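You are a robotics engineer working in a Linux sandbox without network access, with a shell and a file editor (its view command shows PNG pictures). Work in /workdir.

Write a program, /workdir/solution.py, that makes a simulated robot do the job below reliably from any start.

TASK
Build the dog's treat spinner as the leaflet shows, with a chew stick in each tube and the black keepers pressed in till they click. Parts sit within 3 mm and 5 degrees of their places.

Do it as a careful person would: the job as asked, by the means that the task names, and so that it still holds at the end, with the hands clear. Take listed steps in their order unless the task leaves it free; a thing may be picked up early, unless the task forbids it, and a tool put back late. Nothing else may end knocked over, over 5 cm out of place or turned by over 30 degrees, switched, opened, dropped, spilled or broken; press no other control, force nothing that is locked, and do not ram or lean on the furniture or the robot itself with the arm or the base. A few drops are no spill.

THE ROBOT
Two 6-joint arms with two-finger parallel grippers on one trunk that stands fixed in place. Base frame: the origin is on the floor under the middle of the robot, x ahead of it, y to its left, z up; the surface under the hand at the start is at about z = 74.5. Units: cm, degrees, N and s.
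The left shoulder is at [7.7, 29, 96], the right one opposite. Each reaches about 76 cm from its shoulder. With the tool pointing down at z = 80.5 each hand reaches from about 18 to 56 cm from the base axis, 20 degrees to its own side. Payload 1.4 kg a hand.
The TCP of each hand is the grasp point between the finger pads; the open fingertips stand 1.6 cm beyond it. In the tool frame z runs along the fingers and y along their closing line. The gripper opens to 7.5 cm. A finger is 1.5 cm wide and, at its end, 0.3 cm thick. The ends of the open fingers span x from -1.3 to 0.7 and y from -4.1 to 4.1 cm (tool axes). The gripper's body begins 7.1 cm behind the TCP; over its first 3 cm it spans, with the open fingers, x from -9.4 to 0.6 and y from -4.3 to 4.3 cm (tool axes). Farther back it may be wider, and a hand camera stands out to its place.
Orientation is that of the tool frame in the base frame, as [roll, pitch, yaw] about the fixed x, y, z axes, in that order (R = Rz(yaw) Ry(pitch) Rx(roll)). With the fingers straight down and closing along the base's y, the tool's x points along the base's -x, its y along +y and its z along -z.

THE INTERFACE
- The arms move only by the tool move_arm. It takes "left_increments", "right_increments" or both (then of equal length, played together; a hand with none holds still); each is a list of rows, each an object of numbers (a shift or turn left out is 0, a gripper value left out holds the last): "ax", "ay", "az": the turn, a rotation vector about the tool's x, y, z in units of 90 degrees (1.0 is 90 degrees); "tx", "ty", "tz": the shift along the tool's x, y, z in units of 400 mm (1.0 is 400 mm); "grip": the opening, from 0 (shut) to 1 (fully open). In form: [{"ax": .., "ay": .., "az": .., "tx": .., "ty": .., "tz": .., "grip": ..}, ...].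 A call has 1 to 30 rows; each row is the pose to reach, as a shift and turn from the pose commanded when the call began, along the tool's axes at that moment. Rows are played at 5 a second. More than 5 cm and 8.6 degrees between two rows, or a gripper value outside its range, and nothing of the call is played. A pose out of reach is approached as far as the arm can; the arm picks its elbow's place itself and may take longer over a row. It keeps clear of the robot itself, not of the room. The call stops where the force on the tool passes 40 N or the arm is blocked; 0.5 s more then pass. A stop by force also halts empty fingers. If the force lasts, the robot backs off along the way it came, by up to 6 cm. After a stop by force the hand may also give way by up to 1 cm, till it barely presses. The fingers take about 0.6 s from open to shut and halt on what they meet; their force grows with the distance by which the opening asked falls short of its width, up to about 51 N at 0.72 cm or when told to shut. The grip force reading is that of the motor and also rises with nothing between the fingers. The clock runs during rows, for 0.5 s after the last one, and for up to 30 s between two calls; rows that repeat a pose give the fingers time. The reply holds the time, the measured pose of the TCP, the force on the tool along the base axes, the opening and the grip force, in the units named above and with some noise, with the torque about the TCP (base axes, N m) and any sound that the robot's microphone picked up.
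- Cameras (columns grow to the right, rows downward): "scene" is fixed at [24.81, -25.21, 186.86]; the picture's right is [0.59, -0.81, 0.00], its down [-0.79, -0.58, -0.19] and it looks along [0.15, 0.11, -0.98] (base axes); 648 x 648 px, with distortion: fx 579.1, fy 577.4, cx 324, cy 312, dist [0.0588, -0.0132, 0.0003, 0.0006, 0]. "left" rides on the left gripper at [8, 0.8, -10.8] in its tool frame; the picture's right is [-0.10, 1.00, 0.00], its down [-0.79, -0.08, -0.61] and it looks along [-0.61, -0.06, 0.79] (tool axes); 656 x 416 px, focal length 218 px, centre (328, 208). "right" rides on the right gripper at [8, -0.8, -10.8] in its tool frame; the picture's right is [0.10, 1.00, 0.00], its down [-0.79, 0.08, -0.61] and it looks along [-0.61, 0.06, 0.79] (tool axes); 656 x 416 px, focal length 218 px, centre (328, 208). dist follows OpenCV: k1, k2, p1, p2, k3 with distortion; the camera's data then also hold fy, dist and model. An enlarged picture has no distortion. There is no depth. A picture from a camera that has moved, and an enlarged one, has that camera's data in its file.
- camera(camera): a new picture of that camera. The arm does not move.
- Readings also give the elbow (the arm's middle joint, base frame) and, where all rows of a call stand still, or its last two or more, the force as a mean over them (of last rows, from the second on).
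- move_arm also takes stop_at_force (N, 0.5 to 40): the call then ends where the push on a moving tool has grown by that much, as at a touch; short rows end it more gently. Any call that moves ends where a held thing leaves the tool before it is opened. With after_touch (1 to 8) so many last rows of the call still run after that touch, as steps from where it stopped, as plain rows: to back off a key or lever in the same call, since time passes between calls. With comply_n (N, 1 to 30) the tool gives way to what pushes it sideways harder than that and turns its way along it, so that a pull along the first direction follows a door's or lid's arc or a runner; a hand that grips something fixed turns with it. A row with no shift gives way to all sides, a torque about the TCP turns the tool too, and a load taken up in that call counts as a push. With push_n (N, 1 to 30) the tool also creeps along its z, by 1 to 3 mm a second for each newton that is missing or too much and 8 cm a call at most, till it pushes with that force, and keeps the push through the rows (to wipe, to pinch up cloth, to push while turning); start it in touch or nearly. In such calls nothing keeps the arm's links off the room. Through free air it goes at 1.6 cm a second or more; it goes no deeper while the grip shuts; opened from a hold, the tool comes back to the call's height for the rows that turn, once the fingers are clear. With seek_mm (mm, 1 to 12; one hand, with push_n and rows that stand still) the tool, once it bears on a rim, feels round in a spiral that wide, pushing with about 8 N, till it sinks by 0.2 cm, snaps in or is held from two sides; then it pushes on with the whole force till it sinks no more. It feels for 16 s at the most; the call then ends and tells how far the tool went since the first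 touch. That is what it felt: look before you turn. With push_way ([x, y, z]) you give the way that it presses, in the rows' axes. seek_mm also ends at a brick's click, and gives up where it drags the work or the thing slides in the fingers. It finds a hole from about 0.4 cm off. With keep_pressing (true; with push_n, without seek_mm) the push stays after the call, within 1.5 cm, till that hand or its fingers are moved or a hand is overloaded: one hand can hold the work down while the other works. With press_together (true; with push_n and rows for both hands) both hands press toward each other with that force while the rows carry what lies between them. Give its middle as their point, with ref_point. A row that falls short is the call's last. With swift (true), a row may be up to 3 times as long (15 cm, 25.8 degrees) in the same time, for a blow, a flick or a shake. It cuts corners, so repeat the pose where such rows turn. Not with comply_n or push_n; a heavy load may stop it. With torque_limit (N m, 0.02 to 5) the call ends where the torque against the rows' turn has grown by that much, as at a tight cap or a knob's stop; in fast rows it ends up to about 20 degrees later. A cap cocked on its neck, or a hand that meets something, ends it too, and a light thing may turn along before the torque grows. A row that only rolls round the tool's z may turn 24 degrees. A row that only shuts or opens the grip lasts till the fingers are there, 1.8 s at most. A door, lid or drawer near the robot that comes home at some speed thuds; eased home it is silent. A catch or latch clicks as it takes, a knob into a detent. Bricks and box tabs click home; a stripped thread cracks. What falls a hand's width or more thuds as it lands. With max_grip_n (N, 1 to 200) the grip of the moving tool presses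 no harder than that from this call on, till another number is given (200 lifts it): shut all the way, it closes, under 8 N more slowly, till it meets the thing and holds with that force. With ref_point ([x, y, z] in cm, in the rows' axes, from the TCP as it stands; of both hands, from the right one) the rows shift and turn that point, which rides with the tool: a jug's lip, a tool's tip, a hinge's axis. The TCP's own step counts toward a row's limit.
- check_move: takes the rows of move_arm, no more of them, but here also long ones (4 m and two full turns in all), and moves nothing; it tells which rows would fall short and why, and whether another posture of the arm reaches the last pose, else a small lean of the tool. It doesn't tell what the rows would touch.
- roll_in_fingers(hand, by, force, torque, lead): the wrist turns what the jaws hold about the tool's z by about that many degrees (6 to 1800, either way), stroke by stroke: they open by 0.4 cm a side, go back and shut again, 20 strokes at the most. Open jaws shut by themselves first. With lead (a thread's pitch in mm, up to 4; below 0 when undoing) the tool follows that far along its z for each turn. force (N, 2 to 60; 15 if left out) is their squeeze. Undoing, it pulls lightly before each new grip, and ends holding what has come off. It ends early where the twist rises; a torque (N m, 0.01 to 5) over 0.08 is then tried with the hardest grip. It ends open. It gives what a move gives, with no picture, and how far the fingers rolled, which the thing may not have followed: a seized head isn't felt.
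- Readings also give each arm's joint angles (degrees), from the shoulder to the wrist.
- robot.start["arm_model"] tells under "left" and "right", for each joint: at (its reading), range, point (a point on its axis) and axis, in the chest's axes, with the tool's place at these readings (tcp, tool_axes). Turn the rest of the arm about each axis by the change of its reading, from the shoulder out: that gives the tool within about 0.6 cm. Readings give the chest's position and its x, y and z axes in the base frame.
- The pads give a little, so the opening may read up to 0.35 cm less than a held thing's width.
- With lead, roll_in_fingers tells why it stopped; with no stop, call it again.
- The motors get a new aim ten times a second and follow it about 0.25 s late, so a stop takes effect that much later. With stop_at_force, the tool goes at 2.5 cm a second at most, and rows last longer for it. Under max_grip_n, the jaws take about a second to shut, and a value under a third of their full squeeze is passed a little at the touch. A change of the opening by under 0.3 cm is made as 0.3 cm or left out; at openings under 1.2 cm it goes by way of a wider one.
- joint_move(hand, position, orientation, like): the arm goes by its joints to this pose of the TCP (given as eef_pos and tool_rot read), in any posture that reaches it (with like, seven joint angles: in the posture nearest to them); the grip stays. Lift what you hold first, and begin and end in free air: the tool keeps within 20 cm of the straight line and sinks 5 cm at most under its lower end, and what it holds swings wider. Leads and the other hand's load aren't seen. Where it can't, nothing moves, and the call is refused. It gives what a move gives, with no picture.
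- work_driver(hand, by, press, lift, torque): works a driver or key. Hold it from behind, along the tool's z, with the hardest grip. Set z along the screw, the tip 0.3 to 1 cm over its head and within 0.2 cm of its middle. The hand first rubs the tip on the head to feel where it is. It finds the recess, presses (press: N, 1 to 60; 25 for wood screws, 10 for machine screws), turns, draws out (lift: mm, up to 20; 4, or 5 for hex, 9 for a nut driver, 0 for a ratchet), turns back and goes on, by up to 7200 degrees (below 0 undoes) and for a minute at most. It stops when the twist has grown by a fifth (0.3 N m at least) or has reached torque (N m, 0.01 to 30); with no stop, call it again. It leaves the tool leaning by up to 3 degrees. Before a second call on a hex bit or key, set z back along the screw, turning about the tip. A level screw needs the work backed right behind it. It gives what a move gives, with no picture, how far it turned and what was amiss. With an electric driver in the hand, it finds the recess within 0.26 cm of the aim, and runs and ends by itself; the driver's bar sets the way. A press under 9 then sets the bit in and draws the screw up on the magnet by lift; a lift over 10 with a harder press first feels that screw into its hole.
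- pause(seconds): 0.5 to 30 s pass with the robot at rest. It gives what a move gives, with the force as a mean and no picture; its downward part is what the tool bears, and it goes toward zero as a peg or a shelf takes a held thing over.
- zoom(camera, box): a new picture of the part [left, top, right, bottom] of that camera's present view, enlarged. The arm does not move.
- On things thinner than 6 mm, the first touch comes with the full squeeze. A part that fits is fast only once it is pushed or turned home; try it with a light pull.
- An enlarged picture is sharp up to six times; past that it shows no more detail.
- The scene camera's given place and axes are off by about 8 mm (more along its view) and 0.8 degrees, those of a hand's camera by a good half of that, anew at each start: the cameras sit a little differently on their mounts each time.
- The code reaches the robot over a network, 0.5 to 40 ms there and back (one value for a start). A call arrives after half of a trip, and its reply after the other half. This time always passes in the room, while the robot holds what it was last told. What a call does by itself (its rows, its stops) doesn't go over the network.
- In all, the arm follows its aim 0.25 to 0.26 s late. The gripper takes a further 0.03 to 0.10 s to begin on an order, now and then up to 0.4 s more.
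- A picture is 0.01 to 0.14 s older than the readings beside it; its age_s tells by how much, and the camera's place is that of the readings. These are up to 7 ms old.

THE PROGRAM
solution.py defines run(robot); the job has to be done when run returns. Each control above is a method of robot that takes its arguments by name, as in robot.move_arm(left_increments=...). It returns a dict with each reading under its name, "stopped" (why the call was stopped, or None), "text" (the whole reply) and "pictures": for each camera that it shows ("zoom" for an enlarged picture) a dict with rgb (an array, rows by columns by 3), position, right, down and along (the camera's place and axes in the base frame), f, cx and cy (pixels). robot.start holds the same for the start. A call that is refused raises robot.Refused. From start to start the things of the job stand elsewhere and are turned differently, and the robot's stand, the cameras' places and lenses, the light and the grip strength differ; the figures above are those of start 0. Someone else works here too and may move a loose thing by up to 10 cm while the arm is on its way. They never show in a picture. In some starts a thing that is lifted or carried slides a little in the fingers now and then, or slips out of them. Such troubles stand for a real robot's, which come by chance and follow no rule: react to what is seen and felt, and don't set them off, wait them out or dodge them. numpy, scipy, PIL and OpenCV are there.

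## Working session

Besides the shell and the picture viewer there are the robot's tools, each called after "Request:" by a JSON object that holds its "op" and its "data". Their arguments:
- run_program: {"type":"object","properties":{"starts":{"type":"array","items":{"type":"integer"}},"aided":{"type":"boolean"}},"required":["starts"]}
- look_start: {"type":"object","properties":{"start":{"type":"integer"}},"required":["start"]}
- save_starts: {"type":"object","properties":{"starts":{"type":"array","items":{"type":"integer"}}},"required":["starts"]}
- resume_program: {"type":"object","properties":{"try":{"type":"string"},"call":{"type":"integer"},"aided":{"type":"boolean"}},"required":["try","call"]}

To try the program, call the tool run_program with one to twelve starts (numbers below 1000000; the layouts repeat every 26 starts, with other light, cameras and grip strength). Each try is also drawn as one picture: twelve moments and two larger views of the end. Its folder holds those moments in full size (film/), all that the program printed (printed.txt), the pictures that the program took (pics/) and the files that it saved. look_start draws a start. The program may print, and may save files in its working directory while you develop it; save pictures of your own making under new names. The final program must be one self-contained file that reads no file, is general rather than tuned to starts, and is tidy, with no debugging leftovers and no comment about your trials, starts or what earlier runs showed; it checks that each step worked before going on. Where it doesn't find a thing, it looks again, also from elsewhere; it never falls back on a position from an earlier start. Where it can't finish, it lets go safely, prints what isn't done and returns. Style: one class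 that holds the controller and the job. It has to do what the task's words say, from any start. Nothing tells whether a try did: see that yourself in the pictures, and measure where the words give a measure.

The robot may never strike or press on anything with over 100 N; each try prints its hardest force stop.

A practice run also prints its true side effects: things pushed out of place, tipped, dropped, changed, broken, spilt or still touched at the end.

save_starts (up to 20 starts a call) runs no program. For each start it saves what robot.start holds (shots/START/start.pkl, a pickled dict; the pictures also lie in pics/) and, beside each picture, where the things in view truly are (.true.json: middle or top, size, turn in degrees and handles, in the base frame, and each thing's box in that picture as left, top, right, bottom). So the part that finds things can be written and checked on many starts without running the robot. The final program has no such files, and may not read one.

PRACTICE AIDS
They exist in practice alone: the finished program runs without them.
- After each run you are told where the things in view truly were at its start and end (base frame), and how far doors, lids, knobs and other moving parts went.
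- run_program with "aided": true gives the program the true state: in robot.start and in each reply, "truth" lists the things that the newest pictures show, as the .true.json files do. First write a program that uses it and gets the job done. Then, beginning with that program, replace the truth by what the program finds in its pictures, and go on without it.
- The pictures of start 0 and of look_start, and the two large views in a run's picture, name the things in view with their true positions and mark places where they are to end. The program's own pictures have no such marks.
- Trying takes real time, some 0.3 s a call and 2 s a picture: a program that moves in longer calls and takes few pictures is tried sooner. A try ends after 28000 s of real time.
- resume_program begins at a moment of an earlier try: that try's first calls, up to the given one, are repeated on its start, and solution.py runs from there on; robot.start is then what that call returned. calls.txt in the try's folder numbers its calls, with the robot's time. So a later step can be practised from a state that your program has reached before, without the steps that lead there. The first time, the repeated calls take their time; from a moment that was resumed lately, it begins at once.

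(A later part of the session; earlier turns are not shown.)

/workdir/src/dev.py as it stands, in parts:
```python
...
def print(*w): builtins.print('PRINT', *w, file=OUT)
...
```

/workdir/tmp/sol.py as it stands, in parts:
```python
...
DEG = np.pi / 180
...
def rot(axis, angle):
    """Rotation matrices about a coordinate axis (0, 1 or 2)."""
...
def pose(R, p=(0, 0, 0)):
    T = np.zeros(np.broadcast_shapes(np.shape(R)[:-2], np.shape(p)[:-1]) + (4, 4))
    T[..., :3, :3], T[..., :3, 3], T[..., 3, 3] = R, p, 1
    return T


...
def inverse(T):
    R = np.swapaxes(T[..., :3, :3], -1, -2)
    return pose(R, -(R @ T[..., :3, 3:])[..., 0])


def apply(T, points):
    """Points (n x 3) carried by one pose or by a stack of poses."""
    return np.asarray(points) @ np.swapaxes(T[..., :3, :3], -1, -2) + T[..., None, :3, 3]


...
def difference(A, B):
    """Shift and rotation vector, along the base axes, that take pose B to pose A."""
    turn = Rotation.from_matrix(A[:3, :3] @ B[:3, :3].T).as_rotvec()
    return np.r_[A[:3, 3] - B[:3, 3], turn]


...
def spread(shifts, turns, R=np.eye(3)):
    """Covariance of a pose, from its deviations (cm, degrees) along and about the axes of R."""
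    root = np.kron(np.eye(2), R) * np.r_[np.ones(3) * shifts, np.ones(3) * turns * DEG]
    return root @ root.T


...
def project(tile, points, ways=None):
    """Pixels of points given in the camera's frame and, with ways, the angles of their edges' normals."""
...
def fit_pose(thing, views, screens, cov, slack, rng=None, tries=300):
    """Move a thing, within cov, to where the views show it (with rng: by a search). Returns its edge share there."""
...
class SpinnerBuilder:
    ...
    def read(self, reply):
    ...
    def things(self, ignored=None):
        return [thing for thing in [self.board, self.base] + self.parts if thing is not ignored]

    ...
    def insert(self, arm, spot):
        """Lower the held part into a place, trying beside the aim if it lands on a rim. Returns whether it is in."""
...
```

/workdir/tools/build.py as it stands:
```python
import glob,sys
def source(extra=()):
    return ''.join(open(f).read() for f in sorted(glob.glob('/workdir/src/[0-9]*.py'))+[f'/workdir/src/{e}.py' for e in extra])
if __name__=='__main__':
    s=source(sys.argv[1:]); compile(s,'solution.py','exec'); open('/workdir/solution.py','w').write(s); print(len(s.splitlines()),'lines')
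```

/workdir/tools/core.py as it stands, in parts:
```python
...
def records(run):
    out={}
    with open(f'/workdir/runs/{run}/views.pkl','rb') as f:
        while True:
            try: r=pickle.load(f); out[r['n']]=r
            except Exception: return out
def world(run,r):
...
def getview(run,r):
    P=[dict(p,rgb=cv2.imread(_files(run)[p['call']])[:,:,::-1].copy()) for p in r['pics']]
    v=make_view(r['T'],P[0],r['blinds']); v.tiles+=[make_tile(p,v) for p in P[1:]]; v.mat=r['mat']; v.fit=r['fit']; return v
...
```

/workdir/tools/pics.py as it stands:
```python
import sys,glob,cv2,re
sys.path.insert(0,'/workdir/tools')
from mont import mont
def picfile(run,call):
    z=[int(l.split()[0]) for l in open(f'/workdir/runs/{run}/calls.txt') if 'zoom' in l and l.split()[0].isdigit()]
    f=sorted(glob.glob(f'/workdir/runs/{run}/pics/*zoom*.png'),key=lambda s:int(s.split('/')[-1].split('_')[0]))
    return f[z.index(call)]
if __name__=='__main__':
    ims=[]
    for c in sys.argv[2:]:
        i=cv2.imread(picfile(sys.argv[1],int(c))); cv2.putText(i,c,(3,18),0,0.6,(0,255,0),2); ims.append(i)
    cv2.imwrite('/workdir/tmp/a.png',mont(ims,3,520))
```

```bash
cd /workdir && ls runs | tail -12 && grep -n "tube" runs/023*start23/log.txt | head -60; cat src/20_shapes.py | sed -n 1,263p
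```

```text
021_start14
021_start15
022_start14
022_start16
022_start17
022_start18
022_start20
023_start22
023_start23
023_start25
023_start28
023_start47
20:42 tube red 0.73 [  6.8 -48.6   0.8] 0.84 [  6.65 -48.62   1.24] [-0.98  0.21 -0.03]
21:42 tube yellow 0.66 [  2.4 -24.6   4.8] 0.9 [  2.47 -24.7    4.87] [ 0.01 -0.    1.  ]
22:42 tube blue 0.68 [ -1.6 -32.6   4.8] 0.8 [ -1.5  -32.66   4.89] [-0.   -0.01  1.  ]
58:83 track tube 0.83 [-0.02  0.02  0.04  0.03  1.14 -0.42]
59:83 track tube 0.94 [ 0.05 -0.   -0.06 -0.04  0.55 -0.18]
60:83 track tube 0.87 [ 0.02 -0.03 -0.08  0.41  0.64 -0.26]
258:269 PLAN tube right 4.2 3.8 [  2.52 -24.7    4.81] z [ 0.05 -0.34 -0.94] x [-0.14  0.93 -0.34] [[0. 0. 3.]]
261:273 track tube 0.89 [ 0.01  0.06  0.05 -0.52 -0.31 -0.01]
295:304 track tube 0.78 [ 0.02  0.01  0.04  0.1  -0.67  0.49]
296:304 INSPECT tube True [0.96 0.89] [ 0.02  0.01  0.04  0.1  -0.67  0.49]
297:304 PLAN tube right 4.2 3.8 [ -1.48 -32.69   4.81] z [ 0.13 -0.31 -0.94] x [-0.38  0.86 -0.34] [[0. 0. 3.]]
299:307 track tube 0.9 [ 0.05  0.   -0.   -0.78 -0.62  0.18]
330:338 track tube 0.69 [ 0.03  0.01  0.05 -1.07 -0.82 -0.84]
331:338 INSPECT tube True [0.84 0.9 ] [ 0.03  0.01  0.05 -1.07 -0.82 -0.84]
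332:338 PLAN tube right 13.9 3.8 [  6.63 -48.6    1.28] z [ 0.39 -0.49 -0.78] x [-0.22  0.77 -0.6 ] [[ 0.  0. -2.]]
334:341 track tube 0.84 [-0.13 -0.12  0.09 -2.25 -0.89  0.21]
350:359 track tube 0.23 [-0.27  0.18 -0.06  0.57  0.14 -2.45]
351:359 track tube 0.73 [-0.47  0.03 -0.14  0.15  5.52  0.04]
352:359 PLAN tube right 8.7 3.8 [ -4.91 -36.93   1.87] z [ 0.16  0.35 -0.92] x [-0.06  0.94  0.34] [[0. 0. 4.]]
354:362 track tube 0.69 [ 0.05  0.15 -0.13  0.1   0.18 -0.34]
370:380 track tube 0.62 [-0.12  0.02 -0.03 -0.14  0.03  0.23]
371:380 PLAN tube right 4.2 3.8 [  4.41 -36.97   4.82] z [ 0.   -0.5  -0.87] x [-0.01  0.87 -0.5 ] [[0. 0. 3.]]
373:384 track tube 0.67 [ 0.13 -0.09 -0.06 -1.21  0.16  3.37]
526:492 track tube 0.83 [ 0.06 -0.09  0.06 -0.   -0.64  0.34]
527:492 INSPECT tube True [0.94 0.89] [ 0.06 -0.09  0.06 -0.   -0.64  0.34]
1016:987 TRUTH [(' post', [45.7, -10.6, 82.1], 0), (' post', [45.7, -4.4, 82.1], 0), (' post', [45.7, -16.8, 82.1], 0), (' post', [45.7, 1.8, 82.1], 0), (' tube', [45.7, -1.3, 84.6], 0), ('stick', [45.8, -13.6, 86.1], 0), (' tube', [45.7, -7.5, 84.6], 0), ('stick', [45.7, -7.4, 86.1], 0), (' tube', [45.7, -13.7, 84.6], 0), ('stick', [45.8, -1.3, 86.1], 0), ('eeper', [45.7, -4.4, 88.5], 0), ('eeper', [45.7, -10.6, 88.5], 0), ('eeper', [45.7, 1.8, 88.5], 0), ('eeper', [45.7, -16.8, 88.5], 0), ('towel', [20.0, 70.2, 88.2], None), ('board', [10.0, 70.0, 43.9], 0)]
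# ---------------------------------------------------------------- shapes

def box(x, y, z):
    """Corners of a box; each extent is a (low, high) pair or a half width."""
    return np.array(list(itertools.product(*[e if np.ndim(e) else (-e, e) for e in (x, y, z)])), float)


def drum(radius, low, high, sides=32):
    a = np.arange(sides) * 2 * np.pi / sides
    return np.vstack([np.c_[radius * np.cos(a), radius * np.sin(a), np.full(sides, z)] for z in (low, high)])


def convex(points):
    hull = ConvexHull(points)
    corners = hull.points[hull.vertices]
    centre = (corners.min(0) + corners.max(0)) / 2
    return Record(hull=hull, planes=np.unique(hull.equations.round(6) + 0.0, axis=0), corners=corners,
                  centre=centre, radius=np.linalg.norm(corners - centre, axis=1).max())


def outside(solid, points):
    """How far points lie outside the farthest face of a convex solid."""
    return (solid.planes[:, :3] @ points.reshape(-1, 3).T + solid.planes[:, 3:]).max(0).reshape(points.shape[:-1])


def sample_edges(edges, step):
    """Evenly spaced rows of (point, direction, two face normals) on edges given as (from, to, normals)."""
    edges = np.array(edges, float)
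    length = np.linalg.norm(edges[:, 1] - edges[:, 0], axis=1)
    ends = np.cumsum(length)
    at = np.arange(step / 2, ends[-1], step)
    k = np.searchsorted(ends, at)
    rows = edges[k]
    way = unit(rows[:, 1] - rows[:, 0])
    rows[:, 0], rows[:, 1] = rows[:, 1] - way * (ends[k] - at)[:, None], way
    return rows


def thinned(points, step):
    return points[np.unique(np.floor(points / step), axis=0, return_index=True)[1]]


def make_shape(pieces, step, marks=(), blocks=(), hollows=(), blur=0.02):
    """A shape of convex pieces, with outlines (marks) on level faces and plain blocks to keep clear of."""
    solids, rows = [convex(p) for p in pieces], []
    for solid in solids:
        hull, edges = solid.hull, []
        for i, j in itertools.product(range(len(hull.simplices)), range(3)):
            a, b = hull.equations[[i, hull.neighbors[i, j]], :3]
            if i < hull.neighbors[i, j] and a @ b < 0.9999:
                edges.append([*hull.points[np.delete(hull.simplices[i], j)], a, b])
        own = sample_edges(edges, step)
        P, _, A, B = own.transpose(1, 0, 2)
        cos = (A * B).sum(1, keepdims=True)
        probes = np.array([P + 0.01 * A - 0.03 * unit(B - cos * A), P + 0.01 * B - 0.03 * unit(A - cos * B),
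                           P + 0.02 * (A + B)])
        covered = np.zeros(probes.shape[:2], bool)
        for other in solids:
            covered |= outside(other, probes) < 0
        rows.append(own[np.where(covered[0] == covered[1], ~covered[0], covered[2])])
    for line in marks:
        rows.append(sample_edges([[a, b, Z, Z] for a, b in zip(line, line[1:])], min(step, 0.25)))
    P, way, A, B = np.concatenate(rows).transpose(1, 0, 2)
    cos = (A * B).sum(1)
    corners = np.vstack([s.corners for s in solids])
    core = P - 0.45 * unit(A + B)
    core = thinned(core[np.min([outside(solid, core) for solid in solids], 0) < -0.2], 4 * step)
    return Record(solids=solids, points=P, ways=way, faces=(A, B), crease=(cos < 0.6) | (cos > 0.9999),
                  corners=corners, blocks=blocks, hollows=[convex(h) for h in hollows], blur=blur, core=core,
                  skin=thinned(np.vstack([corners, P]), 0.7))


def with_edges(shape, keep):
    """The shape with only some of its edge points."""
    shape.points, shape.ways, shape.crease = shape.points[keep], shape.ways[keep], shape.crease[keep]
    shape.faces = [face[keep] for face in shape.faces]
    return shape


def oblong(x, y, z, half_x, half_y):
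    return np.array([(x + i * half_x, y + j * half_y, z) for i, j in ((1, 1), (1, -1), (-1, -1), (-1, 1), (1, 1))])


def arc(radius, z, first=0, last=360):
    a = np.linspace(first, last, 33) * DEG
    return np.c_[radius * np.cos(a), radius * np.sin(a), np.full(33, z)]


def rounded(corners, radius):
    """A box with its edges rounded off."""
    centre = corners.mean(0)
    inner = corners - radius * np.sign(corners - centre)
    dents = [np.roll([1, 0.41, 0.41], k) for k in range(3)]
    return np.vstack([inner + radius * d * np.sign(corners - centre) for d in dents])


# The board's frame lies in the middle of its top, x away from the robot. Each part's frame lies in
# its middle and is parallel to the board's once the part is built in.
BASE_TOP, TABLE_TOP, TABLE_FRONT = 2.2, -0.8, -21.0
POST_Y = 6.2 * np.array([1.5, 0.5, -0.5, -1.5])
TUBE_Y = (POST_Y[1:] + POST_Y[:-1]) / 2
POST_RACK = [(-4.0, 20.75 + 5.5 * k, 1.6) for k in range(4)]
KEEPER_RACK = [(-12.5, 20.75 + 5.5 * k, 1.1) for k in range(4)]
CUPS = [(-12.5, -21.0 - 7.0 * k, 0.0) for k in range(3)]
MAT_POINTS = np.array(list(itertools.product(range(-16, 17, 2), range(-40, 41, 2), [0.05])))


def plank_shape(pieces, holes, marks=(), blocks=None, hollows=()):
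    """A shape with holes that reach down to the mat. Its long edges get fewer points than its short ones."""
    hollows = [*hollows, *(np.vstack([hole, hole * (1, 1, 0)]) for hole in holes)]
    shape = make_shape(pieces, 0.4, [*holes, *marks], blocks or pieces, hollows)
    return with_edges(shape, (np.abs(shape.ways[:, 1]) < 0.99) | (np.arange(len(shape.ways)) % 5 < 2))


def board_shape():
    boxes = [box(17, 41, (TABLE_TOP, 0)), box((-6.2, -1.8), (18.5, 39.5), (0, 1.6)),
             box((-14.5, -10.5), (18.5, 39.5), (0, 1.1))]
    holes = [oblong(*hole, 1.47, 0.67) for hole in POST_RACK] + [oblong(*hole, 0.49, 0.87) for hole in KEEPER_RACK]
    return plank_shape(boxes + [drum(1.65, 0, 2.0) + cup for cup in CUPS], holes, (),
                       boxes + [drum(1.7, 0, 2.0, 8) + cup for cup in CUPS], [drum(1.1, 0, 2.0) + cup for cup in CUPS])


def base_shape():
    bone = np.vstack([arc(0.93, BASE_TOP, 143, -90) + (0.76, 3.33, 0), (0.75, 0, BASE_TOP)])
    return plank_shape([box(8.5, 13.5, (0, BASE_TOP))], [oblong(0, y, BASE_TOP, 1.41, 0.61) for y in POST_Y],
                       [bone * (i, j, 1) - 5.69 * X for i in (1, -1) for j in (1, -1)])


def post_shape():
    prong = np.vstack([box((0.44, 2), 0.89, (4.2, 5.98)), box((0.66, 2), 0.89, (4.2, 6.2))])
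    tenon = np.vstack([box(1.4, 0.61, (-6.0, -4.6)), box(1.2, 0.45, (-6.2, -4.6))])
    return make_shape([box(2, 0.89, (-4.6, 4.2)), prong, prong * (-1, 1, 1), tenon], 0.25,
                      blocks=[box(2, 0.9, (-4.6, 6.2)), box(1.4, 0.6, (-6.2, -4.6))])


def keeper_shape():
    cap = box(1.98, 0.87, (-0.18, 1.2))
    tongue = np.vstack([box(0.4, 0.78, (-1.05, -0.18)), box(0.25, 0.78, (-1.2, -0.18))])
    shape = make_shape([rounded(cap, 0.15), tongue], 0.15, blocks=[cap, box(0.4, 0.8, (-1.2, -0.2))])
    shape.crease[:] = False
    return shape


def tube_shape():
    lay, axle = rot(0, 90 * DEG), 2.1 * Z
    pins = [drum(radius, side * start, side * end, 16) @ lay + axle
            for side in (1, -1) for radius, start, end in ((0.41, 2.02, 3.0), (0.72, 1.75, 2.02))]
    return make_shape([drum(1.9, -4.75, 4.75, 48)] + pins, 0.2, [arc(1.54, 4.75)],
                      [drum(1.8, -4.75, 4.7, 20), box(0.4, 3.0, 0.4) + axle], [drum(1.55, -4.5, 4.75)])


SHAPES = {"board": board_shape(), "base": base_shape(), "post": post_shape(), "keeper": keeper_shape(),
          "tube": tube_shape(), "stick": make_shape([drum(0.95, -4.8, 4.8)], 0.3, blocks=[drum(1.0, -4.8, 4.8, 12)], blur=0.12)}


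# ---------------------------------------------------------------- arms

SIDE = {"left": 1, "right": -1}
JOINT_LOW = np.array([-140, -88, -88, -178, -88, -118]) * DEG
JOINT_HIGH = np.array([140, 118, 85, -2, 88, 118]) * DEG
POINT_DOWN = np.diag([-1.0, 1, -1])
JOINT_STIFFNESS = 100 * np.array([400, 400, 400, 11, 11, 11])
FULL_OPENING, EMPTY_OPENING, ARM_LENGTH, TABLE_HEIGHT = 7.5, 0.3, 52.0, 74.5
REST = {hand: np.array([42 * side, -15, 0, -40, 0, 0]) * DEG for hand, side in SIDE.items()}


def arm_frames(hand, q):
    """Frames of the shoulder, elbow, forearm's end, wrist and tool at the joint angles q."""
    T, frames = pose(rot(2, q[..., 0]), (6, 30 * SIDE[hand], 96)), []
    for k, (axis, link) in enumerate([(1, (2, 0, 0)), (1, (0, 0, 26.4)), (1, (24.5, 0, 6)), (0, (0, 0, -7.4))]):
        T = T @ pose(rot(axis, q[..., k + 1]), link)
        frames.append(T)
    return frames + [T @ pose(rot(2, q[..., 5])) @ pose(POINT_DOWN, (-4.4, 0, -16.63))]


def solve_arm(hand, T):
    """Joint angles, with their margin, for tool poses in the robot's base frame."""
    R = T[..., :3, :3]
    wrist = T[..., :3, 3] - R @ (4.4, 0, 16.63) - (6, 30 * SIDE[hand], 96)
    swing = np.arctan2(wrist[..., 1], wrist[..., 0])
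    M = rot(2, -swing) @ R @ POINT_DOWN
    pitch = np.arctan2(M[..., 0, 2], M[..., 2, 2])
    out = np.hypot(wrist[..., 0], wrist[..., 1]) - 2 + 7.4 * np.sin(pitch)
    up = wrist[..., 2] + 7.4 * np.cos(pitch)
    upper, fore = 26.4, np.hypot(24.5, 6)
    bend = np.arccos(np.clip((out ** 2 + up ** 2 - upper ** 2 - fore ** 2) / (2 * upper * fore), -1, 1))
    lean = np.arctan2(out, up) - np.arctan2(fore * np.sin(bend), upper + fore * np.cos(bend))
    elbow = bend - np.arctan2(24.5, 6)
    q = np.stack([swing, lean, elbow, pitch - lean - elbow, -np.arcsin(np.clip(M[..., 1, 2], -1, 1)),
                  np.arctan2(M[..., 1, 0], M[..., 1, 1])], -1)
    return q, joint_margin(q)


def joint_torques(hand, q, point, force):
    """The joints' torques (N cm) with which the tool exerts a force at a point given in its own frame."""
    frames = arm_frames(hand, q)
    axes = np.array([Z] + [T[:3, 1] for T in frames[:3]] + [frames[3][:3, 0], frames[3][:3, 2]])
    origins = np.array([(6, 30 * SIDE[hand], 96)] + [T[:3, 3] for T in frames[:4] + frames[3:4]])
    return np.cross(axes, apply(frames[-1], [point]) - origins) @ force


def wrist_reach(q):
    """How far the wrist stands out from the shoulder's upright axis; it must not pass through that axis."""
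    lean, elbow, pitch = np.moveaxis(np.cumsum(q[..., 1:4], -1), -1, 0)
    return 2 + 26.4 * np.sin(lean) + 24.5 * np.cos(elbow) + 6 * np.sin(elbow) - 7.4 * np.sin(pitch)


def joint_margin(q):
    """How many degrees the joints keep from their ends, from a stretched elbow and from a wrist over the shoulder."""
    bend = (q[..., 2] + np.arctan2(24.5, 6)) / DEG
    ends = np.minimum(q - JOINT_LOW, JOINT_HIGH - q).min(-1) / DEG
    return np.minimum(np.minimum(ends, (bend - 15) / 2), 2 * (wrist_reach(q) - 5))


def hand_pieces(opening):
    """Convex pieces of a hand in its tool frame: fingertips, the rest of the fingers, slide and motor."""
    levels = [box((back, 0.6), (opening / 2 + inner, opening / 2 + outer), (z, z)) for back, inner, outer, z in
              ((-0.6, 0.02, 0.28, 1.46), (-3.0, 0.16, 0.72, -0.9), (-7.3, 0.3, 2.7, -4.6), (-9.4, 0.3, 2.7, -5.0),
               (-9.4, 0.3, 2.7, -6.8))]
    fingers = [np.vstack(levels[a:b]) * (1, side, 1) for a, b in ((0, 2), (1, 3), (2, 5)) for side in (1, -1)]
    return fingers + [box((-9.4, 0.6), 4.6, (-8.8, -6.1)), drum(3.3, -20, -8.8, 8) - 4.4 * X]


def fingertip_shape():
    """The outline of the open fingertips."""
    shape = make_shape(hand_pieces(FULL_OPENING)[:2], 0.1)
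    shape.crease[:] = False
    return with_edges(shape, shape.points[:, 2] > -0.85)


@functools.lru_cache(None)
def hand_balls(width, gap):
    """Balls (x, y, z, radius) that cover a hand, margin included, as it shuts on width from gap a side."""
    def line(a, b, count):
        return np.linspace(a, b, count)

    inner, outer = width / 2 - 0.05, width / 2 + gap
    half = []
    for y in ((inner, inner, inner + 0.4), (outer + 0.2, outer + 0.65, outer + 2.6)):
        half += [line((0.5, y[0], 1.5, 0.2), (-0.55, y[0], 1.5, 0.2), 3),
                 line((0.5, y[0], 1.5, 0.2), (0.5, y[1], -0.9, 0.25), 5)[1:],
                 line((-0.55, y[0], 1.5, 0.2), (-2.9, y[1], -0.9, 0.25), 6)[1:],
                 line((0.5, y[1], -0.9, 0.25), (0.5, y[2], -4.6, 0.5), 5)[1:],
                 line((-2.9, y[1], -0.9, 0.25), (-6.8, y[2], -4.4, 0.5), 6)[1:],
                 line((-8.1, y[2], -4.8, 0.5), (-9.3, y[2], -5.1, 0.5), 2)]
    side = max(outer + 2.2, 4.0)
    half += [line((0.1, side, -6.8, 1.0), (-8.9, side, -6.8, 1.0), 6),
             line((0.1, 0.8, -6.8, 1.0), (0.1, side, -6.8, 1.0), 4)[:3],
             line((-8.9, 0.8, -6.8, 1.0), (-8.9, side, -6.8, 1.0), 4)[:3],
             line((-1.8, 1.5, -8.0, 2.3), (-7.0, 1.5, -8.0, 2.3), 3)]
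    middle = [line((-4.4, 0, -10.5, 4.0), (-4.4, 0, -16.6, 4.6), 3), [(-8.2, 0, -9.8, 2.3), (8.6, 0, -11.8, 3.1)],
              line((0.5, 0, -12.2, 1.4), (6, 0, -12.2, 1.6), 4)]
    half = np.vstack(half)
    return np.float32(np.vstack([half, half * (1, -1, 1, 1)] + middle))


def arm_balls(hand, q):
    """Centres and radii of balls that cover the forearm and the wrist."""
    _, elbow, end, wrist, _ = arm_frames(hand, q)
    centres = [apply(elbow, [(8, 0, 6), (14, 0, 6), (20, 0, 6)]), apply(end, [(0, 0, 0), (5.5, 0, -2), (5.5, 0, -7.4)])]
    return np.concatenate(centres, -2), np.array([5, 5, 5, 5, 4.5, 4.8])
```

```bash
cd /workdir && cat > tmp/spin.py <<'E'
import sys; sys.path.insert(0,'tools')
from core import *
import time
np.set_printoptions(precision=2,suppress=True,linewidth=200)
for run in sys.argv[1:]:
    R=records(run); print(run)
    lines=open(f'runs/{run}/log.txt').read().splitlines()
    ns=sorted({int(l.split()[0]) for l in lines if ' track tube' in l or ' hold ' in l})
    for n in ns:
        if n not in R or n<100: continue
        r=R[n]; b,arm=world(run,r)
        v=None
        if arm.held:
            p=arm.held
            if p.kind!='tube': continue
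        else:
            v=getview(run,r); t=v.tiles[-1]
            cand=[p for p in b.parts if p.kind=='tube']
            p=min(cand,key=lambda p:np.linalg.norm(project(t,apply(inverse(v.T),[p.T[:3,3]]))[0]-np.array(t.free.shape[::-1])/2))
        v=v or getview(run,r)
        s0=fit_pose(p,[v],b.things(p),spread(0.3,3),0.4); T0=p.T; out=[]; t0=time.time()
        for a in (-36,-24,-12,0,12,24,36):
            p.T=T0@pose(rot(2,a*DEG)); s=fit_pose(p,[v],b.things(p),spread(0.1,(1,1,8),T0[:3,:3]),0.3)
            out.append('%5.1f:%.2f'%(difference(inverse(T0)@p.T,np.eye(4))[5]/DEG,s))
        print(n,p.colour,'held' if arm.held else 'free','%.2f'%s0,*out,'%.2fs'%(time.time()-t0))
E
python3 tmp/spin.py 023_start23 023_start22
```

```text
023_start23
273 yellow free 0.89 -32.6:0.72 -27.9:0.71  -8.8:0.73  -0.0:0.89   8.8:0.74  25.8:0.72  37.6:0.71 0.09s
279 yellow held 0.87 -32.2:0.66 -29.8:0.67  -9.4:0.71  -0.0:0.87   8.7:0.69  26.6:0.68  37.2:0.68 0.08s
283 yellow held 0.85 -33.5:0.64 -20.4:0.66  -8.8:0.70   0.0:0.85   8.9:0.71  20.8:0.69  39.4:0.67 0.08s
288 yellow held 0.80 -33.2:0.43 -27.2:0.48  -8.4:0.52   0.0:0.80   8.9:0.56  23.4:0.52  37.8:0.47 0.11s
298 yellow held 0.60 -36.3:0.63 -27.2:0.59 -11.9:0.56  -0.0:0.60  13.8:0.57  28.7:0.61  34.0:0.64 0.10s
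304 yellow free 0.77 -38.1:0.69 -21.3:0.69 -10.9:0.70   0.1:0.76   8.8:0.68  21.0:0.70  38.6:0.71 0.09s
307 blue free 0.88 -33.0:0.74 -30.5:0.73  -9.2:0.72  -0.0:0.87  11.1:0.74  25.9:0.68  38.7:0.69 0.09s
313 blue held 0.85 -31.5:0.68 -31.7:0.68  -9.0:0.67  -0.1:0.84   8.3:0.69  26.8:0.66  31.7:0.70 0.08s
317 blue held 0.90 -32.6:0.69 -22.6:0.69  -8.6:0.71  -0.0:0.90   8.7:0.75  29.3:0.73  39.4:0.70 0.08s
322 blue held 0.81 -35.2:0.40 -27.2:0.52  -7.6:0.51   0.0:0.81   8.2:0.55  26.3:0.53  38.0:0.49 0.11s
332 blue held 0.71 -35.4:0.64 -23.2:0.60 -11.5:0.56  -0.0:0.71  13.3:0.58  25.5:0.61  35.1:0.65 0.10s
338 blue free 0.69 -35.2:0.65 -17.3:0.77 -12.1:0.72  -0.1:0.68  11.5:0.65  23.2:0.67  39.7:0.62 0.09s
341 red free 0.83 -35.4:0.76 -22.2:0.74  -8.2:0.75   0.5:0.83  10.2:0.75  21.5:0.75  37.0:0.74 0.08s
347 red held 0.91 -31.0:0.87 -26.3:0.85 -19.7:0.86  -0.1:0.91  13.8:0.85  21.0:0.83  38.5:0.72 0.06s
350 red held 0.89 -30.3:0.87 -24.3:0.90 -19.5:0.88  -0.0:0.89  13.8:0.85  23.2:0.80  32.1:0.79 0.06s
353 red held 0.86 -31.2:0.79 -28.0:0.78 -10.1:0.81   0.4:0.86   5.7:0.87  19.4:0.77  34.8:0.67 0.06s
359 red free 0.77 -35.4:0.71 -28.4:0.75 -10.1:0.71   3.2:0.77  12.5:0.85  20.3:0.77  34.1:0.78 0.08s
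362 red free 0.67 -33.1:0.69 -29.5:0.71  -5.0:0.70  -0.3:0.68  16.2:0.73  21.7:0.77  37.3:0.69 0.08s
368 red held 0.67 -37.8:0.69 -26.0:0.68  -9.2:0.63  -0.3:0.67  13.6:0.70  23.2:0.70  38.1:0.68 0.09s
371 red held 0.73 -34.3:0.73 -21.9:0.70  -1.4:0.73   0.1:0.73  12.7:0.75  18.7:0.77  35.3:0.75 0.08s
374 red held 0.74 -34.7:0.72 -26.6:0.69  -1.3:0.71  -0.0:0.74  13.3:0.72  19.1:0.82  35.5:0.75 0.08s
380 red free 0.53 -33.7:0.63 -23.2:0.62  -1.2:0.62   0.0:0.63  19.2:0.89  22.8:0.83  35.4:0.70 0.07s
384 red free 0.67 -35.3:0.69 -19.9:0.69 -18.6:0.69   0.6:0.74  16.3:0.85  20.8:0.77  35.5:0.67 0.09s
390 red held 0.72 -34.0:0.71 -27.4:0.72 -10.6:0.72   0.1:0.72  16.0:0.88  15.9:0.88  37.5:0.73 0.08s
394 red held 0.74 -34.9:0.71 -22.6:0.70 -14.0:0.74   0.0:0.74  15.9:0.90  25.6:0.76  39.3:0.74 0.08s
399 red held 0.54 -34.9:0.47 -25.1:0.45 -12.0:0.51  -0.2:0.56  15.2:0.81  24.8:0.58  39.3:0.50 0.11s
409 red held 0.54 -30.8:0.48 -24.3:0.46 -10.9:0.52   0.0:0.54  15.6:0.81  24.5:0.52  37.0:0.45 0.10s
419 red held 0.57 -31.4:0.54 -25.1:0.52 -11.3:0.57   0.1:0.56  15.1:0.84  23.5:0.55  40.4:0.54 0.11s
429 red held 0.49 -31.1:0.47 -23.6:0.47 -17.7:0.50  -0.5:0.51  14.7:0.79  23.7:0.55  38.3:0.52 0.10s
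439 red held 0.54 -33.5:0.49 -22.8:0.46 -10.9:0.45   0.6:0.54  11.6:0.77  25.9:0.49  35.2:0.49 0.10s
449 red held 0.52 -33.6:0.48 -23.6:0.46 -11.0:0.53   0.0:0.52  15.5:0.78  17.8:0.58  40.0:0.51 0.11s
465 red held 0.60 -31.5:0.50 -25.9:0.47 -11.8:0.54   3.4:0.72  10.9:0.53  24.3:0.48  36.7:0.50 0.11s
476 red held 0.80 -34.7:0.53 -25.1:0.51  -8.1:0.56  -0.0:0.79  11.0:0.51  25.8:0.54  32.9:0.52 0.11s
486 red held 0.65 -34.9:0.66 -24.0:0.65 -10.0:0.65  -0.1:0.65  13.4:0.63  24.2:0.64  35.9:0.64 0.10s
492 red free 0.84 -40.6:0.76 -23.3:0.78  -5.9:0.79   0.2:0.83  11.5:0.76  20.2:0.79  44.8:0.75 0.09s
023_start22
308 red free 0.90 -32.6:0.73 -22.8:0.72 -16.9:0.74   0.0:0.90   9.0:0.76  22.3:0.74  38.6:0.75 0.09s
314 red held 0.88 -31.6:0.66 -20.0:0.68 -16.8:0.69  -0.0:0.87  10.4:0.71  22.4:0.69  39.1:0.65 0.08s
318 red held 0.87 -37.0:0.71 -30.1:0.69 -16.5:0.72   0.0:0.87   9.0:0.73  25.4:0.70  38.2:0.69 0.08s
323 red held 0.82 -35.9:0.46 -29.4:0.49 -16.4:0.58  -0.0:0.82   8.6:0.59  26.9:0.52  38.4:0.50 0.11s
333 red held 0.62 -35.3:0.63 -28.5:0.64 -12.1:0.55   0.1:0.62  15.3:0.58  15.5:0.59  34.6:0.57 0.10s
339 red free 0.78 -35.8:0.71 -18.6:0.70  -8.1:0.68   0.3:0.78   2.2:0.71  18.9:0.73  36.4:0.70 0.09s
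342 yellow free 0.88 -32.7:0.73 -32.0:0.74  -9.0:0.74  -0.0:0.88   8.6:0.76  26.6:0.73  38.7:0.72 0.09s
348 yellow held 0.89 -33.7:0.72 -25.1:0.70  -9.2:0.73   0.0:0.89   8.9:0.76  29.8:0.71  39.4:0.71 0.08s
351 yellow held 0.89 -33.2:0.70 -23.5:0.72  -8.1:0.75   0.0:0.89   8.9:0.77  23.0:0.72  39.0:0.73 0.08s
356 yellow held 0.85 -31.2:0.59 -30.7:0.60  -8.2:0.61  -0.0:0.85  12.6:0.60  24.2:0.60  32.9:0.60 0.11s
365 yellow held 0.75 -38.4:0.75 -22.7:0.74 -15.2:0.70  -0.1:0.76  14.1:0.75  27.5:0.80  36.9:0.82 0.10s
371 yellow free 0.76 -39.0:0.71 -18.4:0.74 -17.7:0.72   0.1:0.76  11.8:0.70  21.7:0.71  33.5:0.69 0.10s
375 blue free 0.74 -29.6:0.70 -28.7:0.69 -10.5:0.73  -0.5:0.74   0.8:0.76  25.8:0.72  32.6:0.71 0.08s
381 blue held 0.76 -28.6:0.62 -25.1:0.64  -7.7:0.68   0.9:0.75   2.7:0.73  20.8:0.67  29.0:0.68 0.09s
384 blue held 0.85 -28.7:0.63 -25.7:0.64   0.8:0.82   0.6:0.82   2.3:0.80  14.2:0.64  36.3:0.64 0.09s
387 blue held 0.77 -30.2:0.67 -22.0:0.67 -12.6:0.68  -0.3:0.76   2.1:0.77  19.1:0.71  36.8:0.66 0.09s
393 blue free 0.88 -29.6:0.63 -12.3:0.73   0.2:0.88   0.0:0.88   0.6:0.88  13.0:0.73  35.0:0.67 0.07s
396 blue free 0.88 -32.9:0.73 -28.8:0.71  -9.2:0.73   0.0:0.88   9.1:0.77  22.3:0.71  37.2:0.73 0.09s
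402 blue held 0.86 -33.1:0.71 -25.4:0.68  -8.8:0.72  -0.0:0.86   9.5:0.72  23.9:0.70  34.5:0.68 0.08s
406 blue held 0.90 -32.4:0.70 -23.0:0.70 -14.6:0.72  -0.0:0.89   9.3:0.75  22.1:0.73  39.6:0.73 0.08s
411 blue held 0.82 -32.4:0.57 -23.5:0.54 -16.5:0.64   0.0:0.82   9.0:0.64  26.6:0.60  34.5:0.58 0.11s
420 blue held 0.74 -34.7:0.76 -27.1:0.73 -13.8:0.72   0.0:0.75  11.7:0.71  30.2:0.81  37.2:0.82 0.10s
426 blue free 0.82 -40.0:0.71 -21.3:0.78  -9.7:0.79  -0.0:0.82  12.2:0.77  20.2:0.80  38.4:0.74 0.10s
```

```bash
cd /workdir && grep -n "centre\|swing\|INSPECT stick\|PLAN stick" runs/023_start47/log.txt | tail -70; cat src/40_robot.py
```

```text
589:595 centre [-0.04]
609:607 centre [-0.14]
615:610 centre [-0.14]
618:613 centre [-0.04]
636:624 centre [-0.06]
639:627 centre [-0.07]
642:630 centre [-0.02]
730:712 centre [-0.04]
827:799 centre [-0.06]
830:802 centre [-0.09]
833:805 centre [-0.08]
836:808 centre [-0.07]
929:909 centre [-0.06]
951:922 PLAN stick right 21.0 2.0 [-12.5  -21.07   4.8 ] z [ 0.54  0.53 -0.65] x [-0.45 -0.47 -0.76] [[0.  0.  4.2]]
984:950 centre [-0.38 -0.23]
990:953 centre [0.26 0.1 ]
996:956 centre [-0.07 -0.07]
1002:959 centre [-0.03 -0.05]
1010:965 INSPECT stick True [0.89 0.81] [-0.11 -0.03 -0.22 -0.01  0.17 -0.19]
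1011:967 swing 0.82 [ 0.01  0.11 -0.02  0.04 -2.58  0.04]
1012:969 swing 0.76 [ 0.01  0.11 -0.01 -0.03 -2.61  0.09]
1013:971 swing 0.77 [ 0.01  0.1  -0.01  0.02 -2.64  0.1 ]
1014:973 swing 0.79 [ 0.02  0.1  -0.01  0.06 -2.52  0.13]
1015:973 PLAN stick right 13.0 2.0 [-12.51 -28.05   4.82] z [ 0.64 -0.02 -0.77] x [-0.77 -0.01 -0.64] [[0.  0.  4.2]]
1044:1000 centre [ 0.22 -0.15]
1047:1003 centre [ 0.02 -0.23]
1050:1006 centre [-0.06 -0.09]
1053:1009 centre [0.25 0.14]
1063:1018 INSPECT stick True [0.96 0.81] [-0.6   0.26 -0.25  3.93  5.47 -0.16]
1064:1020 swing 0.79 [ 0.14 -0.06  0.    0.07 -3.49  0.05]
1065:1022 swing 0.81 [ 0.14 -0.06  0.    0.04 -3.39  0.06]
1066:1024 swing 0.81 [ 0.14 -0.06  0.    0.05 -3.47  0.07]
1067:1026 swing 0.82 [ 0.14 -0.05  0.    0.07 -3.46  0.05]
1068:1026 PLAN stick right 10.9 2.0 [-12.56 -35.08   4.76] z [ 0.61 -0.2  -0.77] x [-0.74  0.19 -0.64] [[0.  0.  4.2]]
1097:1053 centre [-0.3  -0.19]
1100:1056 centre [ 0.24 -0.02]
1103:1059 centre [-0.12 -0.12]
1106:1062 centre [0.02 0.06]
1116:1071 INSPECT stick True [0.92 0.88] [-0.12  0.12 -0.16 -0.18 -1.28  0.16]
1117:1073 swing 0.84 [ 0.06 -0.01 -0.01 -0.16 -0.57  0.02]
1118:1075 swing 0.82 [ 0.12 -0.01  0.02 -0.07 -1.83 -0.07]
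1119:1077 swing 0.81 [ 0.17 -0.01  0.03 -0.04 -3.62 -0.01]
1120:1079 swing 0.81 [ 0.07 -0.01  0.02 -0.12 -0.04  0.01]
1123:1082 INSPECT stick True [0.9  0.88] [-0.06  0.02 -0.02 -0.05 -0.13 -0.  ]
1124:1084 swing 0.81 [ 0.07 -0.02 -0.01 -0.2  -0.39 -0.02]
1125:1086 swing 0.83 [ 0.12 -0.01  0.04 -0.06 -1.65 -0.03]
1126:1088 swing 0.79 [ 0.18 -0.01  0.04 -0.09 -3.7   0.  ]
1127:1090 swing 0.83 [ 0.09 -0.02  0.03 -0.14 -0.13 -0.01]
1130:1093 INSPECT stick True [0.9 0.8] [-0.07 -0.01 -0.02 -0.01 -0.15 -0.02]
1131:1095 swing 0.85 [ 0.07  0.09 -0.04 -0.2  -1.64 -0.04]
1132:1097 swing 0.85 [ 0.06  0.08 -0.04 -0.19 -1.63 -0.09]
1133:1099 swing 0.86 [ 0.06  0.08 -0.04 -0.18 -1.61 -0.04]
1134:1101 swing 0.83 [ 0.06  0.08 -0.04 -0.18 -1.63 -0.08]
1138:1104 INSPECT stick False [0.94 0.85] [0. 0. 0. 0. 0. 0.]
1143:1109 INSPECT stick True [0.93 0.89] [-0.21 -0.06  0.    1.16 -3.28  0.06]
1144:1111 swing 0.89 [ 0.06 -0.09  0.05 -0.46 -3.22 -0.02]
1145:1113 swing 0.89 [ 0.06 -0.1   0.05 -0.47 -3.22 -0.02]
1146:1115 swing 0.88 [ 0.06 -0.1   0.05 -0.49 -3.22 -0.02]
1147:1117 swing 0.9 [ 0.06 -0.1   0.06 -0.49 -3.23 -0.02]
# ---------------------------------------------------------------- the job

class SpinnerBuilder:
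    """Drives the two arms and their cameras through the whole assembly."""

    GRIP_FORCE = {"post": 200, "keeper": 200, "tube": 30, "stick": 20}
    SURVEY_LINES = (-4, 7, -13, -1, 14, -9)
    JOINT_ERRORS = np.array([1, 1, 2, 2, 1.8, 2.2]) * DEG
    PLAY = np.r_[[0.12] * 3, [0.3 * DEG] * 3]

    def __init__(self, robot):
        self.robot = robot
        self.rng = np.random.default_rng(0)
        self.board = Record(kind="board", shape=SHAPES["board"], T=np.eye(4))
        self.base = Record(kind="base", shape=SHAPES["base"], T=np.eye(4))
        self.parts, self.doubted = [], []
        self.clicks = self.surveys = self.stalls = 0
        self.seats = {kind: seats(kind) for kind in ("post", "tube", "keeper", "stick")}
        self.arms = [Record(name=name, first=7 + 18 * k, held=None, misses=0, mat=np.full(3, 110.0))
                     for k, name in enumerate(SIDE)]
        self.moving, self.press_limit = self.arms[0], 23
        self.read(robot.start)
        for arm in self.arms:
            arm.mount = inverse(arm.reading) @ camera_pose(robot.start["pictures"][arm.name])
            arm.command, arm.command_doubt = arm.reading, spread(0.03, 0.05)
        # A Kalman filter holds where the board lies (x, y, z, yaw), where the base lies on it (x, y, yaw) and,
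        # for each arm, the errors of its joint readings, the error of its camera's mount and its present play.
        per_arm = np.r_[self.JOINT_ERRORS, [0.4] * 3, [0.5 * DEG] * 3, self.PLAY]
        self.state = np.r_[ARM_LENGTH, 0, TABLE_HEIGHT - TABLE_TOP, np.zeros(40)]
        self.cov = np.diag(np.r_[0, 0, 0, 0, 0.1, 0.1, 0.3 * DEG, per_arm, per_arm] ** 2)

    # ------------------------------------------------------------ where the arms are

    def read(self, reply):
        self.reply = reply
        self.clicks += any(line.startswith("heard") and ("snap" in line or "click" in line) for line in reply["text"].splitlines())
        for arm in self.arms:
            R = Rotation.from_euler("xyz", reply[arm.name + "_tool_rot"], degrees=True).as_matrix()
            arm.reading = pose(R, reply[arm.name + "_eef_pos"])
            arm.opening = reply[arm.name + "_gripper_width"]
            arm.force = np.array(reply[arm.name + "_force"])
            arm.q = solve_arm(arm.name, arm.reading)[0]
            if arm.held:
                arm.held.T = self.tool(arm) @ arm.hold

    def stand(self, state=None):
        """Pose of the robot's base frame."""
        state = self.state if state is None else state
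        return inverse(pose(rot(2, state[3]), state[:3]))

    @staticmethod
    def base_pose(state):
        return pose(rot(2, state[6]), (state[4], state[5], 0))

    def unsettle(self, shifts):
        """Allow for the base, and a little for the board, having been pushed by about that many cm."""
        self.cov[:7, :7] += np.diag((shifts * np.array([0.2, 0.2, 0, 0.3 * DEG, 1, 1, 4 * DEG])) ** 2)

    def things(self, ignored=None):
        return [thing for thing in [self.board, self.base] + self.parts if thing is not ignored]

    def tool(self, arm, q=None, state=None):
        """True pose of the tool when the joints read q."""
        state = self.state if state is None else state
        errors, _, play = state[arm.first:arm.first + 18].reshape(3, 6)
        T = arm_frames(arm.name, (arm.q if q is None else q) + errors)[-1]
        return self.stand(state) @ T @ twist(play, -8 * Z)

    def aim(self, arm):
        """True pose at which the tool would be if it did not trail its command."""
        return self.tool(arm, solve_arm(arm.name, arm.command)[0])

    def mount(self, arm, state=None):
        state = self.state if state is None else state
        return twist(state[arm.first + 6:arm.first + 12], arm.mount[:3, 3]) @ arm.mount

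    def camera(self, arm, state=None):
        return self.tool(arm, state=state) @ self.mount(arm, state)

    def joints_for(self, arm, T):
        """Joint readings that put the tool truly at T, and their margin in degrees."""
        errors, _, play = self.state[arm.first:arm.first + 18].reshape(3, 6)
        q, margin = solve_arm(arm.name, inverse(self.stand()) @ T @ inverse(twist(play, -8 * Z)))
        return q - errors, np.minimum(margin, joint_margin(q - errors))

    def forget(self, first, sizes, keep=0.0):
        """Keep only a share of what is known of the errors that the state holds from first on."""
        k = first + np.arange(len(sizes))
        self.state[k] *= keep
        self.cov[k] *= keep
        self.cov[:, k] *= keep
        self.cov[k, k] += (1 - keep ** 2) * sizes ** 2

    # ------------------------------------------------------------ moving

    def send(self, arm, rows, **options):
        """One call of move_arm. Raises InterruptedError if it is stopped or the held part is gone."""
        self.moving, before = arm, arm.reading
        self.read(self.robot.move_arm(**{arm.name + "_increments": rows}, **options))
        self.forget(arm.first + 12, self.PLAY, np.exp(-0.02 - np.dot(apart(arm.reading, before), (0.05, 1))))
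        if self.reply["stopped"]:
            self.halted(arm, self.reply["stopped"])

    @staticmethod
    def halted(arm, reason):
        """Break off after a stop, which leaves the arm's command about where the arm is."""
        arm.command, arm.command_doubt = arm.reading, spread(0.5, 1.0)
        raise InterruptedError(reason)

    def drive(self, arm, joints, opening=None, in_touch=False, **options):
        """Play a list of joint readings as rows."""
        for first in range(0, len(joints), 30):
            chunk, rows = arm_frames(arm.name, np.array(joints[first:first + 30]))[-1], []
            for D in inverse(arm.command) @ chunk:
                values = np.r_[Rotation.from_matrix(D[:3, :3]).as_rotvec() / (90 * DEG), D[:3, 3] / 40]
                rows.append(dict(zip(("ax", "ay", "az", "tx", "ty", "tz"), values.tolist())))
            if opening is not None:
                rows[0]["grip"] = float(np.clip(opening / FULL_OPENING, 0, 1))
            self.send(arm, rows, **options)
            if not in_touch and np.dot(apart(arm.reading, chunk[-1]), (1, 10)) > 6:
                self.halted(arm, "the arm has fallen short")
            self.follow_command(arm, chunk[-1], in_touch)
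            if arm.held and arm.opening < EMPTY_OPENING:
                raise InterruptedError(f"the {arm.held.kind} has slipped out")
            if "leant on" in self.reply["text"]:
                raise InterruptedError("the arm has touched something")

    @staticmethod
    def follow_command(arm, command, in_touch):
        """Keep track of the pose that rows start from; in free air the readings scatter around it."""
        carry, way = np.eye(6), command[:3, 3] - arm.command[:3, 3]
        carry[:3, 3:] = np.cross(way, np.eye(3))
        doubt = carry @ arm.command_doubt @ carry.T + spread(0.01, 0.02)
        gain = doubt @ np.linalg.inv(doubt + spread(0.08, 0.25) * (1 + np.linalg.norm(way) / 5)) * (not in_touch)
        arm.command = twist(gain @ difference(arm.reading, command), command[:3, 3]) @ command
        arm.command_doubt = doubt - gain @ doubt

    def grip(self, arm, opening, **options):
        self.send(arm, [{"grip": float(np.clip(opening / FULL_OPENING, 0, 1))}] * 2, **options)

    def slide(self, arm, T, step=1.5, **options):
        """Move the tool to T in a straight line, step cm a row."""
        start = self.aim(arm)
        v = difference(T, start)
        count = int(max(np.linalg.norm(v[:3]) / step, np.linalg.norm(v[3:]) / (4 * DEG))) + 1
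        shares = np.r_[np.arange(1, count + 1) / (count + 0.25), 1]
        self.drive(arm, self.joints_for(arm, twist(shares[:, None] * v, start[:3, 3]) @ start)[0], **options)

    def bear(self, arm, poses, point, force):
        """Take the tool through the poses, aimed so far past them that it exerts a force at a point (in its own frame).

        The joints give way unevenly, so an aim straight below would also push sideways.
        """
        errors = self.state[arm.first:arm.first + 6]
        joints = [q + joint_torques(arm.name, q + errors, point, force) / JOINT_STIFFNESS
                  for q in self.joints_for(arm, np.reshape(poses, (-1, 4, 4)))[0]]
        self.drive(arm, self.rows_between(arm, [solve_arm(arm.name, arm.command)[0]] + joints, 0.5), in_touch=True)

    def rows_between(self, arm, corners, step=3.5):
        """Joint readings along straight lines in joint space, spaced as rows may be."""
        rows = []
        for a, b in zip(corners, corners[1:]):
            T = arm_frames(arm.name, np.linspace(a, b, 13))[-1]
            moves = np.linalg.norm(np.diff(T[:, :3, 3], axis=0), axis=1)
            turns = np.linalg.norm(np.diff(T[:, :3, :3], axis=0), axis=(1, 2)) / np.sqrt(2) / DEG
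            rows += list(np.linspace(a, b, int(12 * np.maximum(moves, turns / 2.1).max() / step) + 2)[1:])
        return np.array(rows)

    def room_along(self, arm, joints, obstacles, opening, horizon):
        """Least room of the arm, the hand and what it holds at each of the joint readings."""
        T = self.tool(arm, joints)
        balls = hand_balls(round(opening, 1), 0)
        if arm.held:
            skin = apply(arm.hold, arm.held.shape.skin)
            balls = np.vstack([balls, np.c_[skin, np.full(len(skin), 0.1)]])
        links, radii = arm_balls(arm.name, joints)
        centres = np.concatenate([apply(T, balls[:, :3]), apply(self.stand(), links)], 1)
        return clearance(centres, np.r_[balls[:, 3], radii], obstacles, horizon).min(1)

    def route(self, arm, goal, opening):
        """A short, roomy way through joint space to the goal, or None.

        It comes as the rows before and after the place where the fingers go to the opening, short ones where it is tight.
        """
        obstacles, start, wanted = self.obstacles(arm.held), arm.q, 2.5
        at_ends = np.r_[self.room_along(arm, start[None], obstacles, arm.opening, wanted),
                        self.room_along(arm, goal[None], obstacles, opening, wanted)]
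        ends = self.tool(arm, np.array([start, goal]))

        def raised(q, T):
            above, margin = self.joints_for(arm, np.array([*shift(np.outer((4, 8, 12, 17), Z)) @ T, T @ shift(-8 * Z)]))
            folds = np.array([(6, 0), (13, 0), (19, 0), (27, 0), (15, 25), (40, 0)]) * DEG
            return [[]] + [[corner] for corner in (*above[margin > 1], *(q - np.pad(folds, ((0, 0), (1, 3)))))]

        ways = [np.clip([start, *a, *b, goal], np.minimum(JOINT_LOW, start), np.maximum(JOINT_HIGH, start))
                for a in raised(start, ends[0]) for b in raised(goal, ends[1])]
        ways.sort(key=lambda way: np.linalg.norm(np.diff(way, axis=0) * (4, 4, 3, 2, 2, 1), axis=1).sum())
        best, least = None, -1.8
        for way in ways:
            joints = np.vstack([start, self.rows_between(arm, way, 1.2)])
            if wrist_reach(joints).min() < min(wrist_reach(start), wrist_reach(goal), 9) - 1:
                continue
            gone = np.linalg.norm(self.tool(arm, joints)[:, None, :3, 3] - ends[:, :3, 3], axis=2)
            needed = (at_ends - 0.4 + 0.15 * gone).min(1).clip(max=wanted)
            room = after = self.room_along(arm, joints, obstacles, arm.opening, wanted)
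            if opening != arm.opening:
                after = self.room_along(arm, joints, obstacles, opening, wanted)
            k = np.argmax(np.minimum(room, after))
            room = np.r_[room[:k + 1], after[k + 1:]]
            spare = (room - needed).min()
            if spare > least and (room > np.minimum(needed, 0.3)).all() and after[k] > min(room[k] - 0.01, 0.3):
                time = np.cumsum(np.interp(room, (1.3, wanted), (1, 0.34))).astype(int)
                kept = np.diff(time, prepend=-1) > 0
                best, least = ([*joints[:k][kept[:k]], joints[k]], [*joints[k:][kept[k:]], goal]), spare
                if spare > -0.01:
                    break
        return best

    def travel(self, arm, goal, opening=None):
        """Go through free air to the joint readings goal, with the other arm out of the way."""
        if goal is not REST[arm.name]:
            self.rest(self.other(arm))
        same = opening is None or abs(opening - arm.opening) < 0.3
        for _ in range(3):
            legs = self.route(arm, goal, arm.opening if same else opening)
            if legs and same:
                return self.drive(arm, legs[0] + legs[1])
            if legs:
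                self.drive(arm, legs[0][1:])
                return self.drive(arm, 3 * legs[0][-1:] + legs[1], opening)
            self.rise(arm, 5)
        raise InterruptedError("there is no clear way")

    def rise(self, arm, height):
        """Lift the tool along the faces of its fingers, as far as it can go up to height."""
        T = self.tool(arm)
        steps = shift(np.linspace(0, height, 6)[:, None] * unit(Z - T[2, 1] * T[:3, 1])) @ T
        self.slide(arm, steps[np.cumprod(self.joints_for(arm, steps[1:])[1] > -2).sum()])

    def other(self, arm):
        return self.arms[arm is self.arms[0]]

    def rest(self, arm):
        if np.abs(arm.q - REST[arm.name]).max() > 5 * DEG:
            self.travel(arm, REST[arm.name])
```

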